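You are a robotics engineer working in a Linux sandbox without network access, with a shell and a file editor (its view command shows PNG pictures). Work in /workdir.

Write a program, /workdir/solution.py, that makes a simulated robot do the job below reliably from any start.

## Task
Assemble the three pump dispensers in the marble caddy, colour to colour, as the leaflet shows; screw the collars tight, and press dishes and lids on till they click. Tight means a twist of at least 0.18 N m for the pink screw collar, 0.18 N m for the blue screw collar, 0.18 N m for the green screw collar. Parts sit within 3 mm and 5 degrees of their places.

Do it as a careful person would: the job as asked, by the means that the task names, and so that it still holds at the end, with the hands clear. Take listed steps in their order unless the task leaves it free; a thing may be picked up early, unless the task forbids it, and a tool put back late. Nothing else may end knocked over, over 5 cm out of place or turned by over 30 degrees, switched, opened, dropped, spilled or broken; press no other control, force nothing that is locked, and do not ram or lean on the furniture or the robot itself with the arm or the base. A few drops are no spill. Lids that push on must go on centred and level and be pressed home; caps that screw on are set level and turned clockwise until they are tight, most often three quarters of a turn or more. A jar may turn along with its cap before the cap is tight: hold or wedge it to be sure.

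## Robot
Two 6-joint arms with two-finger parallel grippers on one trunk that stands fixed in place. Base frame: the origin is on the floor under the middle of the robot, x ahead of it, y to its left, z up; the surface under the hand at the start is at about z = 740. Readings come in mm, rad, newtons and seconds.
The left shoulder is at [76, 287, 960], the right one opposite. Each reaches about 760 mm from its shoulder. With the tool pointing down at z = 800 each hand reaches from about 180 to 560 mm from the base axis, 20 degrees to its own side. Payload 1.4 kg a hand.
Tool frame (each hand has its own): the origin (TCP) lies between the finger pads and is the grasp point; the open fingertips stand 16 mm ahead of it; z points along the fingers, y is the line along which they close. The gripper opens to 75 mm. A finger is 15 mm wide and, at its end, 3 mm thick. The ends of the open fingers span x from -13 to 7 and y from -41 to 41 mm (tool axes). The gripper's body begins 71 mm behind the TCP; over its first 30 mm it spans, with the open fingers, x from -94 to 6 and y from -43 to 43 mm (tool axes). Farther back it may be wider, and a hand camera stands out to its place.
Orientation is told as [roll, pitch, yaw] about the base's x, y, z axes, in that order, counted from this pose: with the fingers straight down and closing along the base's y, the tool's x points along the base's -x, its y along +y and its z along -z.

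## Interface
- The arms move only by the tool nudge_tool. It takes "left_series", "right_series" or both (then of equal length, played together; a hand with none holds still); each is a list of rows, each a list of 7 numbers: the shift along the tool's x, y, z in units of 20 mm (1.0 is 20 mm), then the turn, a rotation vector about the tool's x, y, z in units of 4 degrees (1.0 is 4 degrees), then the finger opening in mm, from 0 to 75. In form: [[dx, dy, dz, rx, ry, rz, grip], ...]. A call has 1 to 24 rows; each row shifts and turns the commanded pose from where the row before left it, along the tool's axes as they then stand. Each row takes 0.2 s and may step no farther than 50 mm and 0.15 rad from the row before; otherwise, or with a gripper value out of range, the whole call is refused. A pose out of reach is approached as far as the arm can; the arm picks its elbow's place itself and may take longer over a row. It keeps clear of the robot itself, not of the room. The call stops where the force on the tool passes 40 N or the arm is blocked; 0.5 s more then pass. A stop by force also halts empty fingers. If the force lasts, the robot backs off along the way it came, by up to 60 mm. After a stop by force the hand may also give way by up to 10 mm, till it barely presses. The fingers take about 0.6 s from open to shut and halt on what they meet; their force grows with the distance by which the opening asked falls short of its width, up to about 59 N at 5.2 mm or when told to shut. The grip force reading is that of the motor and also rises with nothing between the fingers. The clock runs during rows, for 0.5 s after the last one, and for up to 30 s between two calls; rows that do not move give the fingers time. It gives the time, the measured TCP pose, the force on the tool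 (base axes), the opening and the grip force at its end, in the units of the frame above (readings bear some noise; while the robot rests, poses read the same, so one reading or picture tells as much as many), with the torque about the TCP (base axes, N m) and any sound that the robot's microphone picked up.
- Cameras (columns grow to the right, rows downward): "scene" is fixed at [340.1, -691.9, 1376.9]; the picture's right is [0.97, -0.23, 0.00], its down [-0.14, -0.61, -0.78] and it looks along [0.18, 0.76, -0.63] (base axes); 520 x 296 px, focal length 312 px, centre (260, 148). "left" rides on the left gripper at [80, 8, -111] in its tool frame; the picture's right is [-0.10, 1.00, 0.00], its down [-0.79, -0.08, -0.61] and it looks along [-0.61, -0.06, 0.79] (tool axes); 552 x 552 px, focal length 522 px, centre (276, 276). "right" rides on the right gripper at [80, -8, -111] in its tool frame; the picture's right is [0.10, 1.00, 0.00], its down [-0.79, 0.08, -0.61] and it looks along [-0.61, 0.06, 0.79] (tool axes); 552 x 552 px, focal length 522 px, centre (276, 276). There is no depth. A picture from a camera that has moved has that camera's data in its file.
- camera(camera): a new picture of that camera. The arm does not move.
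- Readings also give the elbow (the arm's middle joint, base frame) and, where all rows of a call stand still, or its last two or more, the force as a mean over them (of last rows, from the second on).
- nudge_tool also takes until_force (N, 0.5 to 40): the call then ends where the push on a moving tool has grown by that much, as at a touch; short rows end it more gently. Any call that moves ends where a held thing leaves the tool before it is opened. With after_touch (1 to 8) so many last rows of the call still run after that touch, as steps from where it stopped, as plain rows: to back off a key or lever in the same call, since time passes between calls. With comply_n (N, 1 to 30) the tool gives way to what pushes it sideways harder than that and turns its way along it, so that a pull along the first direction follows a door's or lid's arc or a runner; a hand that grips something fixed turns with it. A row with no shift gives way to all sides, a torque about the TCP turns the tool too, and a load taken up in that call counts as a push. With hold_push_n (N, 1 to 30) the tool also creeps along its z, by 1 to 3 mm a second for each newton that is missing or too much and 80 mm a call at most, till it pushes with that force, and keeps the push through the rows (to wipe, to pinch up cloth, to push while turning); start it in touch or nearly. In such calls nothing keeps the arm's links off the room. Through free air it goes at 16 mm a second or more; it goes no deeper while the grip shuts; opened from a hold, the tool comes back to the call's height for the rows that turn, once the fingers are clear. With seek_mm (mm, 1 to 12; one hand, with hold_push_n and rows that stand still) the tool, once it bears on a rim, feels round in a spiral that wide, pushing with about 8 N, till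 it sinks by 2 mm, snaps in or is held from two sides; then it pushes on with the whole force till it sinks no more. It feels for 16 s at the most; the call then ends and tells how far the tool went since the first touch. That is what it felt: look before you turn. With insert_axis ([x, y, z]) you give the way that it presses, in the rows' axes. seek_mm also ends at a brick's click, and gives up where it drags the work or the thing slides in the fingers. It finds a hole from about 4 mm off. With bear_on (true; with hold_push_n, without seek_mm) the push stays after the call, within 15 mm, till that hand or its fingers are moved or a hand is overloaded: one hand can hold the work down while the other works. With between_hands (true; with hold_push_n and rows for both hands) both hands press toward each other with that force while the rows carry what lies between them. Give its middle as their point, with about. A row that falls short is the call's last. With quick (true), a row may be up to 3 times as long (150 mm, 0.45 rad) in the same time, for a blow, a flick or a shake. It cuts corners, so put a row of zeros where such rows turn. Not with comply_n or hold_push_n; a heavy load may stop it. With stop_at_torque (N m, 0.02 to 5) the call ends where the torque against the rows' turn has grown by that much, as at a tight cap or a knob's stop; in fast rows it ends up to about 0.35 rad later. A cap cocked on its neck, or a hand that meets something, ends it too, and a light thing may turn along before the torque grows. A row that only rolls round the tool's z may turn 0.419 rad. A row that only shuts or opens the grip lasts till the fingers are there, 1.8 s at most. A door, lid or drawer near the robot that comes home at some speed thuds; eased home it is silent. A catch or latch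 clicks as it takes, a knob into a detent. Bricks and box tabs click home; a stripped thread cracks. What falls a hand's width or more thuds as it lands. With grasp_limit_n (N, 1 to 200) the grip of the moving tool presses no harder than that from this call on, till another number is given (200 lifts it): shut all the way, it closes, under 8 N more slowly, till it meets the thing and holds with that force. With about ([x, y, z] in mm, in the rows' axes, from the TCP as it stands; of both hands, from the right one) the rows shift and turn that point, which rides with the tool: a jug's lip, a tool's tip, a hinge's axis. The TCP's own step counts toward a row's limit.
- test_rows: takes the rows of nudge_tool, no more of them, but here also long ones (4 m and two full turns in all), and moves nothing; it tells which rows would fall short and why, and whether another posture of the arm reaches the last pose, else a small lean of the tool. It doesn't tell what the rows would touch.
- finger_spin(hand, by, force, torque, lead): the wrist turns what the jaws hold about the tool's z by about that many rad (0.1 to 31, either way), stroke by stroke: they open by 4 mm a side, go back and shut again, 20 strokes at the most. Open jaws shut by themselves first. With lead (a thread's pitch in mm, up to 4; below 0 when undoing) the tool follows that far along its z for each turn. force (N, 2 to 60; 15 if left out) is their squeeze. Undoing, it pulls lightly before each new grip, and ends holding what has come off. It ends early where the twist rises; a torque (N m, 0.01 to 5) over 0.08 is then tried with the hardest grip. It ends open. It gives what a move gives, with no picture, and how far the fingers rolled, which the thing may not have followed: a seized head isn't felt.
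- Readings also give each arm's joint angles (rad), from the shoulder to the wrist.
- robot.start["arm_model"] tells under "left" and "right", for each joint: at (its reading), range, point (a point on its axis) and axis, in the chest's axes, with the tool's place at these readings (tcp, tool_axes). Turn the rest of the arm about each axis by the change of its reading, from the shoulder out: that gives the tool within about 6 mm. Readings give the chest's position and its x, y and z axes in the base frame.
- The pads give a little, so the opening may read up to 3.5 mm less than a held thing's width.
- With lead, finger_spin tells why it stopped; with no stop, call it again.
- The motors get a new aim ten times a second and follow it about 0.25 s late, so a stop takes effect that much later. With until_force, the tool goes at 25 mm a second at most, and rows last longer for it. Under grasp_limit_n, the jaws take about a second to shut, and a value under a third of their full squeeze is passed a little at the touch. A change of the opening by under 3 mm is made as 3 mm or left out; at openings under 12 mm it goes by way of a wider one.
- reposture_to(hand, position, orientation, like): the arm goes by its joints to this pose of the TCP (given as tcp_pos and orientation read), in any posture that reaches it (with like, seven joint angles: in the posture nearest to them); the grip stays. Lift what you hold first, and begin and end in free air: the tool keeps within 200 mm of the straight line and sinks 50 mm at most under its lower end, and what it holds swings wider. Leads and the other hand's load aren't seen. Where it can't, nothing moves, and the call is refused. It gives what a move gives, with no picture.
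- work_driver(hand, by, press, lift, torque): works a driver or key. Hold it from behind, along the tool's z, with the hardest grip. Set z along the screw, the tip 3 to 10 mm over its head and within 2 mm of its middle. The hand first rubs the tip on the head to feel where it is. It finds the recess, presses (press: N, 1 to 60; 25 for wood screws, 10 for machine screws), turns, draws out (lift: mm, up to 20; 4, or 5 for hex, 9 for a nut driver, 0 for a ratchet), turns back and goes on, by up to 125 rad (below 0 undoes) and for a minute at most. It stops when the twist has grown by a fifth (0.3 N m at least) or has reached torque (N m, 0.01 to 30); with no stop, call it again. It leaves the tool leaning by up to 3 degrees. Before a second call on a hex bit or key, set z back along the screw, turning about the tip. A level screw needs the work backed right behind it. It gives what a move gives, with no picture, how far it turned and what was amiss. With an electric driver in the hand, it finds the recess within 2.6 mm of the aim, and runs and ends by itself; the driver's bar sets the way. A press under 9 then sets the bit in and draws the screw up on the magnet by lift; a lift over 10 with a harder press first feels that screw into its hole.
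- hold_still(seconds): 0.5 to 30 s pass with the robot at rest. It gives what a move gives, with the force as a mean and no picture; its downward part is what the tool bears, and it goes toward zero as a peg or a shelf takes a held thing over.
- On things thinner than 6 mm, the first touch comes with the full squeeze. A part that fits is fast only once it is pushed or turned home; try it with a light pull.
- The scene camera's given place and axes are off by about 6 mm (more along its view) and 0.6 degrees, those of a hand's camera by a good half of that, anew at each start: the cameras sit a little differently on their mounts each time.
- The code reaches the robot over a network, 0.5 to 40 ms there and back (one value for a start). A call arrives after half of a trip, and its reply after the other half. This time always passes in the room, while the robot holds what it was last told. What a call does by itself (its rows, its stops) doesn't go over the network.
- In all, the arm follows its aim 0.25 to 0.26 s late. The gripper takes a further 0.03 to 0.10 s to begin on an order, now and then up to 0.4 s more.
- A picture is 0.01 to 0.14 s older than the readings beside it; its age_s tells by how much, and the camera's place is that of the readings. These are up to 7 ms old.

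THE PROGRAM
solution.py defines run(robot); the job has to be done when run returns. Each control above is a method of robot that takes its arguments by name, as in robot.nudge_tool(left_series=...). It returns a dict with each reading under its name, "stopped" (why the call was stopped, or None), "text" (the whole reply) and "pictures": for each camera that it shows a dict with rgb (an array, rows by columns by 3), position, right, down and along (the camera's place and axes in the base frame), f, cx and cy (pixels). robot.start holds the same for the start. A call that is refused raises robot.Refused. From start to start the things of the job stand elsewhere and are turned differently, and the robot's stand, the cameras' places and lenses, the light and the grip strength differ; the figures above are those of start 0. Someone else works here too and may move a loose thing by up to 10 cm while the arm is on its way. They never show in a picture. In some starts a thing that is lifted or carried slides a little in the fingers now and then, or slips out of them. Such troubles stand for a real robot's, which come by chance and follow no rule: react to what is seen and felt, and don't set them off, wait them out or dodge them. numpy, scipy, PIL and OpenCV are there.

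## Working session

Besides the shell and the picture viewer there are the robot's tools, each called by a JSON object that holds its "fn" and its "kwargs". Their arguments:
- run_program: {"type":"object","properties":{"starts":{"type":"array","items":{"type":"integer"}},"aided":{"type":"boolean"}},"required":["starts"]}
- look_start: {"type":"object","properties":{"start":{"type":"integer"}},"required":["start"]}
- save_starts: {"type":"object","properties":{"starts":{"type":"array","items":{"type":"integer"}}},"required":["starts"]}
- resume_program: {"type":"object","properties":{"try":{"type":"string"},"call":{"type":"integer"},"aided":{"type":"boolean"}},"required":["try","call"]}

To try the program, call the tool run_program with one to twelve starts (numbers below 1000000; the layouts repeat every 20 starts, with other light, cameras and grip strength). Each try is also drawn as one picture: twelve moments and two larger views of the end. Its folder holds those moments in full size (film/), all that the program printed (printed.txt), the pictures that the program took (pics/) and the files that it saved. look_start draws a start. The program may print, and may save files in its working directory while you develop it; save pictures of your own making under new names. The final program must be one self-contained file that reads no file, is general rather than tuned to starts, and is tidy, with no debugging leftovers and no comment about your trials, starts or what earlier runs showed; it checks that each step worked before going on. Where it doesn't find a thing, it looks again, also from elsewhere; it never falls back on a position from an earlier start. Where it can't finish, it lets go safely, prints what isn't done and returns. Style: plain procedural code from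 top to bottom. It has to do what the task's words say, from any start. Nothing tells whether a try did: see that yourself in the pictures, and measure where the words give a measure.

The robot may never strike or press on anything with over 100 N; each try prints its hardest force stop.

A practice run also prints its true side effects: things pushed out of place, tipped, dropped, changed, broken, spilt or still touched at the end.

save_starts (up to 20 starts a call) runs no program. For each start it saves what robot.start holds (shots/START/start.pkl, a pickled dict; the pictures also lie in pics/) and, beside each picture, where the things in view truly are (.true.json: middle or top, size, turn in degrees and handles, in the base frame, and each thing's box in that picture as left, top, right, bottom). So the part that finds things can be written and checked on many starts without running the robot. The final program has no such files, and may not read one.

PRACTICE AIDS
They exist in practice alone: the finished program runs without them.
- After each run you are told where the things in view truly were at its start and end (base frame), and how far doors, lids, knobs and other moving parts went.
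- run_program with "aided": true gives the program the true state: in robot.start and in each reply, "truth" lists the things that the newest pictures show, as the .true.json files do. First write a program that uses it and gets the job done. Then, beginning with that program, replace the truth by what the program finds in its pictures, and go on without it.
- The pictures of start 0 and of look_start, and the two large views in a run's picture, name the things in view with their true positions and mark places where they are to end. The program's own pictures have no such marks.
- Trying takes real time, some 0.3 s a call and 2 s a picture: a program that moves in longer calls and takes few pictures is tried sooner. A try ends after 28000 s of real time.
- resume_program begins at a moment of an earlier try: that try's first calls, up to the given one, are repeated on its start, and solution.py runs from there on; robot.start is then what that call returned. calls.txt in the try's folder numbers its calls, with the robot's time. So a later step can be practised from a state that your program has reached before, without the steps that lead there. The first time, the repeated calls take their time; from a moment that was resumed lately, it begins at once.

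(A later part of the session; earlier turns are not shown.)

{"fn": "run_program", "kwargs": {"starts": [6,1,2,12], "aided": true}}

```text
start 6: the program ran to its end; ended at 1194 s after 688 calls; force stops 0; side effects: none; picture: runs/020_start6/film.png
truly, at the start (base frame, mm): marble dispenser caddy middle [483.0, 40.0, 753.0], turned -90.0 degrees; pink square bottle middle [497.0, 369.0, 789.0], turned -89.0 degrees; pink pump core middle [387.0, 293.0, 795.0], turned -89.0 degrees; blue square bottle middle [497.0, 294.0, 789.0], turned -89.0 degrees; blue pump core middle [386.0, 443.0, 795.0], turned -89.0 degrees; green square bottle middle [496.0, 444.0, 789.0], turned -89.0 degrees; green pump core middle [387.0, 368.0, 795.0], turned -89.0 degrees; pink screw collar middle [365.0, -177.0, 758.0], turned -90.0 degrees; steel pump dish middle [443.0, -177.0, 757.0], turned -90.0 degrees; pink dust lid middle [521.0, -327.0, 767.0], turned -90.0 degrees; blue screw collar middle [365.0, -252.0, 758.0], turned -90.0 degrees; steel pump dish middle [443.0, -252.0, 757.0], turned -90.0 degrees; blue dust lid middle [521.0, -177.0, 767.0], turned -90.0 degrees; green screw collar middle [365.0, -327.0, 758.0], turned -90.0 degrees; steel pump dish middle [443.0, -327.0, 757.0], turned -90.0 degrees; green dust lid middle [521.0, -252.0, 767.0], turned -90.0 degrees
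truly, at the end (base frame, mm): marble dispenser caddy middle [483.0, 40.0, 753.0], turned -90.0 degrees; pink square bottle middle [487.0, 108.0, 789.0], turned 179.0 degrees; pink pump core middle [486.0, 108.0, 813.0], turned -114.0 degrees; blue square bottle middle [487.0, 40.0, 789.0], turned -180.0 degrees; blue pump core middle [486.0, 40.0, 813.0], turned -143.0 degrees; green square bottle middle [487.0, -28.0, 789.0], turned -90.0 degrees; green pump core middle [487.0, -28.0, 813.0], turned -134.0 degrees; pink dust lid middle [487.0, 108.0, 854.0], turned -43.0 degrees; blue dust lid middle [487.0, 40.0, 854.0], turned -66.0 degrees; green dust lid middle [487.0, -28.0, 854.0], turned -63.0 degrees; left pump dispenser parts board middle [446.0, 368.0, 762.0], turned -89.0 degrees; right pump dispenser parts board middle [443.0, -252.0, 744.0], turned -90.0 degrees
the pink bottle is not where it was; trying again
the pink bottle can't be seen; trying again
cpu 111 calls 688

start 1: the program ran to its end; ended at 357 s after 220 calls; force stops 0; side effects: pump bottle pink is still touched; picture: runs/020_start1/film.png
truly, at the start (base frame, mm): marble dispenser caddy middle [483.0, 40.0, 753.0], turned -90.0 degrees; pink square bottle middle [500.0, 363.0, 789.0], turned -98.0 degrees; pink pump core middle [380.0, 304.0, 795.0], turned -98.0 degrees; blue square bottle middle [489.0, 289.0, 789.0], turned -98.0 degrees; blue pump core middle [401.0, 453.0, 795.0], turned -98.0 degrees; green square bottle middle [510.0, 437.0, 789.0], turned -98.0 degrees; green pump core middle [391.0, 378.0, 795.0], turned -98.0 degrees; pink screw collar middle [365.0, -177.0, 758.0], turned -90.0 degrees; steel pump dish middle [443.0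, -177.0, 757.0], turned -90.0 degrees; pink dust lid middle [521.0, -327.0, 767.0], turned -90.0 degrees; blue screw collar middle [365.0, -252.0, 758.0], turned -90.0 degrees; steel pump dish middle [443.0, -252.0, 757.0], turned -90.0 degrees; blue dust lid middle [521.0, -177.0, 767.0], turned -90.0 degrees; green screw collar middle [365.0, -327.0, 758.0], turned -90.0 degrees; steel pump dish middle [443.0, -327.0, 757.0], turned -90.0 degrees; green dust lid middle [521.0, -252.0, 767.0], turned -90.0 degrees
truly, at the end (base frame, mm): marble dispenser caddy middle [483.0, 40.0, 753.0], turned -90.0 degrees; pink square bottle middle [73.0, 79.0, 1004.0], turned 169.0 degrees; pink pump core middle [275.0, 299.0, 795.0], turned -89.0 degrees; blue square bottle middle [487.0, 40.0, 789.0], turned 180.0 degrees; blue pump core middle [287.0, 448.0, 795.0], turned -94.0 degrees; green square bottle middle [487.0, -28.0, 789.0], turned -90.0 degrees; green pump core middle [281.0, 372.0, 795.0], turned -110.0 degrees; pink screw collar middle [365.0, -177.0, 758.0], turned -90.0 degrees; steel pump dish middle [443.0, -177.0, 757.0], turned -90.0 degrees; pink dust lid middle [521.0, -327.0, 767.0], turned -90.0 degrees; blue screw collar middle [365.0, -252.0, 758.0], turned -90.0 degrees; steel pump dish middle [443.0, -252.0, 757.0], turned -90.0 degrees; blue dust lid middle [521.0, -177.0, 767.0], turned -90.0 degrees; green screw collar middle [365.0, -327.0, 758.0], turned -90.0 degrees; steel pump dish middle [443.0, -327.0, 757.0], turned -90.0 degrees; green dust lid middle [521.0, -252.0, 767.0], turned -90.0 degrees
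the green core is not where it was; trying again
the green core is not where it was; trying again
the green core is not where it was; trying again
the green core is not where it was; trying again
the green core is not where it was; trying again
Traceback (most recent call last):
  File "solution.py", line 1312, in run
    _run(robot)
    ~~~~^^^^^^^
  File "solution.py", line 1203, in run
    fit(arms, things, things[kind, colour])
    ~~~^^^^^^^^^^^^^^^^^^^^^^^^^^^^^^^^^^^^
  File "solution.py", line 1295, in fit
    return _fit(arms, things, thing)
  File "solution.py", line 1185, in fit
    raise Trouble(f"the {thing.name} could not be fitted")
<run_path>.Trouble: the green core could not be fitted

cpu 64 calls 220

start 2: the program ran to its end; ended at 23 s after 20 calls; force stops 0; side effects: none; picture: runs/020_start2/film.png
truly, at the start (base frame, mm): marble dispenser caddy middle [483.0, 40.0, 753.0], turned -90.0 degrees; pink square bottle middle [493.0, 366.0, 789.0], turned -89.0 degrees; pink pump core middle [384.0, 290.0, 795.0], turned -89.0 degrees; blue square bottle middle [494.0, 291.0, 789.0], turned -89.0 degrees; pink screw collar middle [342.0, -175.0, 758.0], turned -87.0 degrees; steel pump dish middle [420.0, -170.0, 757.0], turned -87.0 degrees; pink dust lid middle [506.0, -316.0, 767.0], turned -87.0 degrees; blue screw collar middle [346.0, -250.0, 758.0], turned -87.0 degrees; steel pump dish middle [424.0, -245.0, 757.0], turned -87.0 degrees; blue dust lid middle [497.0, -166.0, 767.0], turned -87.0 degrees; green screw collar middle [351.0, -325.0, 758.0], turned -87.0 degrees; steel pump dish middle [428.0, -320.0, 757.0], turned -87.0 degrees; green dust lid middle [502.0, -241.0, 767.0], turned -87.0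 degrees; right pump dispenser parts board middle [424.0, -245.0, 744.0], turned -87.0 degrees; left pump dispenser parts board middle [443.0, 366.0, 762.0], turned -89.0 degrees
truly, at the end (base frame, mm): marble dispenser caddy middle [483.0, 40.0, 753.0], turned -90.0 degrees; pink square bottle middle [493.0, 366.0, 789.0], turned -89.0 degrees; pink pump core middle [384.0, 290.0, 795.0], turned -89.0 degrees; blue square bottle middle [494.0, 291.0, 789.0], turned -89.0 degrees; blue pump core middle [383.0, 440.0, 795.0], turned -89.0 degrees; green pump core middle [383.0, 365.0, 795.0], turned -89.0 degrees; pink screw collar middle [342.0, -175.0, 758.0], turned -87.0 degrees; steel pump dish middle [420.0, -170.0, 757.0], turned -87.0 degrees; pink dust lid middle [506.0, -316.0, 767.0], turned -87.0 degrees; blue screw collar middle [346.0, -250.0, 758.0], turned -87.0 degrees; steel pump dish middle [424.0, -245.0, 757.0], turned -87.0 degrees; blue dust lid middle [497.0, -166.0, 767.0], turned -87.0 degrees; green screw collar middle [351.0, -325.0, 758.0], turned -87.0 degrees; steel pump dish middle [428.0, -320.0, 757.0], turned -87.0 degrees; green dust lid middle [502.0, -241.0, 767.0], turned -87.0 degrees; left pump dispenser parts board middle [443.0, 366.0, 762.0], turned -89.0 degrees
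s, things = prepare(robot)
                   ~~~~~~~^^^^^^^
  File "solution.py", line 1193, in prepare
    calibrate(arm, things)
    ~~~~~~~~~^^^^^^^^^^^^^
  File "solution.py", line 1291, in calibrate
    _calibrate(arm, things); trace('CALIBRATED', arm.side, fmt(gap(arm.mount, arm.given_mount)), arm.errors[:6] / DEG, things['caddy'].pose[:3, 3], yaw_of(things['caddy'].pose) / DEG, truth(things['caddy']))
    ~~~~~~~~~~^^^^^^^^^^^^^
  File "solution.py", line 738, in calibrate
    move(arm, raised(tool_pose(arm), 100))
    ~~~~^^^^^^^^^^^^^^^^^^^^^^^^^^^^^^^^^^
  File "solution.py", line 563, in move
    if follow(arm, path_to(arm, *goals, step=step, turn=turn)):
                   ~~~~~~~^^^^^^^^^^^^^^^^^^^^^^^^^^^^^^^^^^^
  File "solution.py", line 557, in path_to
    raise Trouble(f"the {arm.side} hand can't reach that far")
<run_path>.Trouble: the right hand can't reach that far

cpu 3 calls 20

start 12: the program ran to its end; ended at 390 s after 256 calls; force stops 0; side effects: none; picture: runs/020_start12/film.png
truly, at the start (base frame, mm): marble dispenser caddy middle [483.0, 40.0, 753.0], turned -90.0 degrees; pink square bottle middle [507.0, 336.0, 789.0], turned -99.0 degrees; pink pump core middle [386.0, 279.0, 795.0], turned -99.0 degrees; blue square bottle middle [495.0, 262.0, 789.0], turned -99.0 degrees; green square bottle middle [519.0, 410.0, 789.0], turned -99.0 degrees; green pump core middle [399.0, 353.0, 795.0], turned -99.0 degrees; pink screw collar middle [323.0, -180.0, 758.0], turned -86.0 degrees; steel pump dish middle [401.0, -175.0, 757.0], turned -86.0 degrees; pink dust lid middle [488.0, -320.0, 767.0], turned -86.0 degrees; blue screw collar middle [328.0, -255.0, 758.0], turned -86.0 degrees; steel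 pump dish middle [406.0, -250.0, 757.0], turned -86.0 degrees; blue dust lid middle [479.0, -170.0, 767.0], turned -86.0 degrees; green screw collar middle [332.0, -329.0, 758.0], turned -86.0 degrees; steel pump dish middle [410.0, -325.0, 757.0], turned -86.0 degrees; green dust lid middle [483.0, -245.0, 767.0], turned -86.0 degrees; right pump dispenser parts board middle [406.0, -250.0, 744.0], turned -86.0 degrees
truly, at the end (base frame, mm): marble dispenser caddy middle [483.0, 40.0, 753.0], turned -90.0 degrees; pink square bottle middle [487.0, 108.0, 789.0], turned 180.0 degrees; pink pump core middle [487.0, 108.0, 813.0], turned -116.0 degrees; blue square bottle middle [487.0, 40.0, 789.0], turned -180.0 degrees; blue pump core middle [487.0, 41.0, 813.0], turned -150.0 degrees; green square bottle middle [487.0, -28.0, 789.0], turned -90.0 degrees; green pump core middle [487.0, -28.0, 813.0], turned -146.0 degrees; pink screw collar middle [487.0, 108.0, 836.0], turned 158.0 degrees; steel pump dish middle [401.0, -175.0, 757.0], turned -86.0 degrees; pink dust lid middle [488.0, -320.0, 767.0], turned -86.0 degrees; blue screw collar middle [328.0, -255.0, 758.0], turned -86.0 degrees; steel pump dish middle [406.0, -250.0, 757.0], turned -86.0 degrees; blue dust lid middle [479.0, -170.0, 767.0], turned -86.0 degrees; green screw collar middle [332.0, -329.0, 758.0], turned -86.0 degrees; steel pump dish middle [410.0, -325.0, 757.0], turned -86.0 degrees; green dust lid middle [483.0, -245.0, 767.0], turned -86.0 degrees
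the pink bottle can't be seen; trying again
the pink bottle can't be seen; trying again
the pink bottle can't be seen; trying again
the pink bottle can't be seen; trying again
the pink bottle can't be seen; trying again
Traceback (most recent call last):
  File "solution.py", line 1312, in run
    _run(robot)
    ~~~~^^^^^^^
  File "solution.py", line 1203, in run
    fit(arms, things, things[kind, colour])
    ~~~^^^^^^^^^^^^^^^^^^^^^^^^^^^^^^^^^^^^
  File "solution.py", line 1295, in fit
    return _fit(arms, things, thing)
  File "solution.py", line 1185, in fit
    raise Trouble(f"the {thing.name} could not be fitted")
<run_path>.Trouble: the pink collar could not be fitted

cpu 52 calls 256
```

```bash
cd /workdir; sed -n '/CHECKPOINT bottle_pink/,$p' runs/020_start1/trace.txt | cut -c1-170 | head -120
```

```text
CHECKPOINT bottle_pink 114
PLAN left pink bottle {'cost': 8.4, 'tilt': 25.0, 'swing': 0.0, 'pick_yaw': -7.2, 'place_yaw': -89.3}
 #116 t=184 tool [497.53 373.11 869.67] open 70.4
     pink bottle ok q 0.79 n 111 tint 1.00 [0.1 -0.3 0.9 | 0.2 -0.1 -0.6]
 #118 t=187 tool [494.71 372.87 838.01] open 70.4
     pink bottle ok q 0.79 n 153 tint 1.00 [0.3 -0.2 0.0 | 0.4 -0.1 0.2]
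 #120 t=189 tool [493.37 371.49 814.78] open 70.4
     pink bottle ok q 0.83 n 188 tint 1.00 [-0.0 -0.1 -0.1 | 0.5 -0.2 0.3]
  grip 47.4 36.2 part in tool [-1.07  0.36  1.02]
 #122 t=192 tool [492.64 371.36 813.21] open 47.4
     pink bottle ok q 0.85 n 176 tint 1.00 [-0.3 -0.3 -0.3 | 0.2 0.1 0.1]
 #124 t=194 tool [491.38 371.5  848.43] open 47.4
     pink bottle ok q 0.90 n 185 tint 1.00 [-0.1 0.0 0.0 | 0.0 0.1 0.1]
 #126 t=199 tool [526.25 161.85 926.24] open 47.4
     pink bottle ok q 0.87 n 179 tint 0.88 [-0.6 0.0 0.1 | -0.1 0.4 -0.6]
     caddy ok q 0.99 n 104 tint 1.00 [0.0 -1.0 -0.5 | 0.0 0.1 -0.1]
 #129 t=204 tool [489.06 117.82 836.36] open 47.4
     pink bottle ok q 0.88 n 181 tint 1.00 [0.5 0.2 0.0 | 0.1 -0.4 0.5]
     caddy ok q 0.99 n 99 tint 1.00 [0.1 1.6 -0.2 | -0.1 0.0 0.1]
  OFF [0.8 -2.7 24.5 | 0.3 -0.3 0.6] truth ([488.0, 105.0, 814.0], -180.0, 0) ([483.0, 40.0, 753.0], -90.0, 0)
 #131 t=207 tool [487.67 121.31 838.86] open 47.4
     pink bottle ok q 0.87 n 181 tint 1.00 [0.0 -0.0 -0.0 | 0.0 -0.0 0.0]
     caddy ok q 0.99 n 90 tint 1.00 [0.2 0.2 0.3 | -0.0 0.0 0.0]
  OFF [-1.1 0.6 26.6 | 0.4 -0.1 0.0] truth ([486.0, 109.0, 816.0], 180.0, 1) ([483.0, 40.0, 753.0], -90.0, 0)
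  push 3.0 rows 14 F [1.0, -0.5, -0.2] T [0.02, 0.01, 0.0] yaw -90
 #133 t=211 tool [488.63 119.24 812.45] open 47.4
     pink bottle ok q 0.85 n 142 tint 0.88 [0.0 -0.3 0.2 | -0.4 0.0 0.0]
     caddy ok q 0.99 n 107 tint 1.00 [-0.8 -1.4 0.0 | -0.0 0.1 -0.1]
  OFF [0.4 -0.8 0.4 | -0.4 -0.1 0.0] truth ([488.0, 108.0, 789.0], 180.0, 0) ([483.0, 40.0, 753.0], -90.0, 0)
 #136 t=214 tool [488.2  119.91 825.23] open 61.4
     caddy ok q 0.99 n 136 tint 1.00 [0.5 0.7 0.4 | 0.0 0.2 0.1]
     pink bottle ok q 0.76 n 143 tint 1.00 [0.5 -0.9 -0.2 | -0.4 -0.6 -0.0]
  INSPECT [0.5 -0.9 0.2 | -0.4 -0.6 -0.0] truth ([487.0, 108.0, 789.0], 180.0, 0) ([483.0, 40.0, 753.0], -90.0, 0)
CHECKPOINT core_green 136
PLAN left green core {'cost': 9.2, 'tilt': 30.0, 'swing': 0.0, 'pick_yaw': 14.7, 'place_yaw': -36.7}
 #138 t=220 tool [387.6  382.82 886.55] open 46.8
     green core FAIL q 0.16 n 16 tint 0.12 [-7.3 14.7 -1.5 | -0.4 -0.2 -0.0]
>>> the green core is not where it was; trying again
 #141 t=224 tool [298.45 357.96 949.34] open 46.8
     spot pink core None 0.6s
     spot blue core (np.float64(0.93), 38, array([394.04, 490.11, 749.64]), 0) 0.1s
     spot green core None 0.0s
 #143 t=227 tool [283.17 453.29 955.32] open 46.8
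     spot pink core None 0.5s
     spot green core None 0.2s
 #145 t=231 tool [340.81 365.52 951.19] open 46.8
     spot pink core None 0.4s
     spot green core None 0.0s
 #147 t=235 tool [303.38 376.73 953.54] open 46.8
     spot pink core None 0.7s
     spot green core (np.float64(0.69), 39, array([378.62, 416.28, 749.54]), 0) 0.5s
 #149 t=239 tool [353.57 395.56 952.95] open 46.8
     spot pink core (np.float64(0.75), 40, array([363.65, 343.48, 750.07]), 0) 0.7s
PLAN left green core {'cost': 8.4, 'tilt': 30.0, 'swing': 0.0, 'pick_yaw': 20.0, 'place_yaw': -36.7}
 #151 t=244 tool [401.96 426.57 915.42] open 46.8
     green core FAIL q 0.00 n 0 tint 0.50 [0.0 0.0 0.0 | 0.0 0.0 0.0]
>>> the green core is not where it was; trying again
 #154 t=247 tool [266.45 369.11 935.43] open 46.8
     spot pink core (np.float64(0.75), 42, array([271.53, 303.26, 750.38]), 0) 0.6s
     spot blue core (np.float64(0.77), 40, array([281.87, 452.51, 750.26]), 0) 0.2s
     spot green core None 0.0s
 #156 t=250 tool [278.47 474.95 954.34] open 46.8
     spot green core None 0.0s
 #158 t=253 tool [334.25 394.78 953.44] open 46.8
     spot green core None 0.0s
 #160 t=257 tool [287.41 395.39 952.49] open 46.8
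     spot green core None 0.2s
 #162 t=260 tool [343.92 418.18 952.73] open 46.8
     spot green core None 0.0s
 #164 t=263 tool [250.69 383.25 951.25] open 46.8
     spot green core None 0.0s
 #166 t=266 tool [281.65 282.81 950.27] open 46.8
     spot green core (np.float64(0.75), 19, array([276.09, 374.87, 750.06]), 0) 0.1s
PLAN left green core {'cost': 10.6, 'tilt': 30.0, 'swing': 0.0, 'pick_yaw': 109.1, 'place_yaw': -36.7}
 #168 t=272 tool [279.35 367.15 885.72] open 46.8
     green core FAIL q 0.12 n 12 tint 0.00 [-1.3 6.4 5.3 | -0.2 -0.0 0.0]
>>> the green core is not where it was; trying again
 #171 t=278 tool [183.36 339.09 951.23] open 46.8
     spot pink core None 0.5s
     spot blue core (np.float64(0.88), 22, array([284.16, 460.64, 749.61]), 0) 0.1s
     spot green core None 0.0s
 #173 t=281 tool [180.6  427.16 950.97] open 46.8
     spot pink core None 0.6s
     spot green core (np.float64(0.79), 34, array([275.97, 387.41, 749.49]), 0) 0.1s
 #175 t=284 tool [239.82 348.18 951.23] open 46.8
     spot pink core None 0.4s
 #177 t=289 tool [185.72 362.18 955.37] open 46.8
     spot pink core None 0.5s
 #179 t=292 tool [241.12 375.96 950.42] open 46.8
     spot pink core (np.float64(0.89), 38, array([270.73, 310.94, 749.46]), 0) 0.6s
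PLAN left green core {'cost': 10.5, 'tilt': 30.0, 'swing': 0.0, 'pick_yaw': -53.0, 'place_yaw': -36.7}
 #181 t=297 tool [271.27 396.88 885.54] open 46.8
     green core FAIL q 0.14 n 13 tint 0.00 [-0.5 -4.2 3.0 | 0.1 -0.0 -0.0]
>>> the green core is not where it was; trying again
 #184 t=303 tool [193.64 341.61 951.5 ] open 46.8
     spot pink core None 0.5s
     spot blue core (np.float64(0.88), 27, array([286.34, 456.01, 749.97]), 0) 0.1s
     spot green core None 0.0s
 #186 t=306 tool [181.28 435.13 952.53] open 46.8
     spot pink core None 0.6s
     spot green core None 0.2s
 #188 t=309 tool [242.07 364.4  953.51] open 46.8
     spot pink core None 0.6s
     spot green core None 0.0s
 #190 t=314 tool [183.07 366.24 950.66] open 46.8
     spot pink core None 0.7s
     spot green core None 0.2s
 #192 t=318 tool [241.96 387.62 949.88] open 46.8
     spot pink core (np.float64(0.89), 38, array([274.88, 306.42, 749.53]), 0) 0.6s
     spot green core None 0.0s
 #194 t=321 tool [159.27 344.09 953.37] open 46.8
     spot green core None 0.1s
 #196 t=325 tool [177.92 267.74 952.11] open 46.8
     spot green core (np.float64(0.68), 32, array([281.06, 376.61, 749.88]), 0) 0.1s
PLAN left green core {'cost': 10.5, 'tilt': 30.0, 'swing': 0.0, 'pick_yaw': -55.9, 'place_yaw': -36.7}
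 #198 t=327 tool [189.78 278.2  948.59] open 46.8
     green core ok q 0.62 n 31 tint 1.00 [-0.0 1.2 -0.4 | -0.0 0.0 -0.0]
 #201 t=329 tool [189.75 278.36 948.54] open 46.8
     green core ok q 0.62 n 30 tint 1.00 [0.1 0.2 0.0 | -0.0 0.0 -0.0]
 #204 t=333 tool [174.3  273.27 999.17] open 46.8
```

View /workdir/runs/020_start1/film.png

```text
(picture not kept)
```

```bash
cd /workdir; ls; ls dev runs; wc -l dev/p*.py dev/harness.py
```

```text
__pycache__
dev
pics
py
runs
shots
solution.py
start0
dev:
build.sh
cal_caddy.py
cal_finger.py
cal_kin.py
cal_parts.py
geo.py
harness.py
kin.py
lib0.py
mont.py
old
ov.py
p1.py
p2.py
p3.py
p4.py
p5.py
p6.py
res.sh
show_parts.py
t_vis.py
x1.py
x2.py
x3.py
x4.py
x5.py
x6.py
x7.py
x8.py
x9.py

runs:
002_start9
003_start0
004_start3
005_start6
006_start0
007_start1
008_start1
008_start2
009_start0
010_start0
011_start0
012_start0
013_start0
014_start0
015_start0
016_start0
017_start0
018_start0
019_start0
020_start1
020_start12
020_start2
020_start6
  406 dev/p1.py
  219 dev/p2.py
  169 dev/p3.py
  103 dev/p4.py
  224 dev/p5.py
   85 dev/p6.py
  111 dev/harness.py
 1317 total
```

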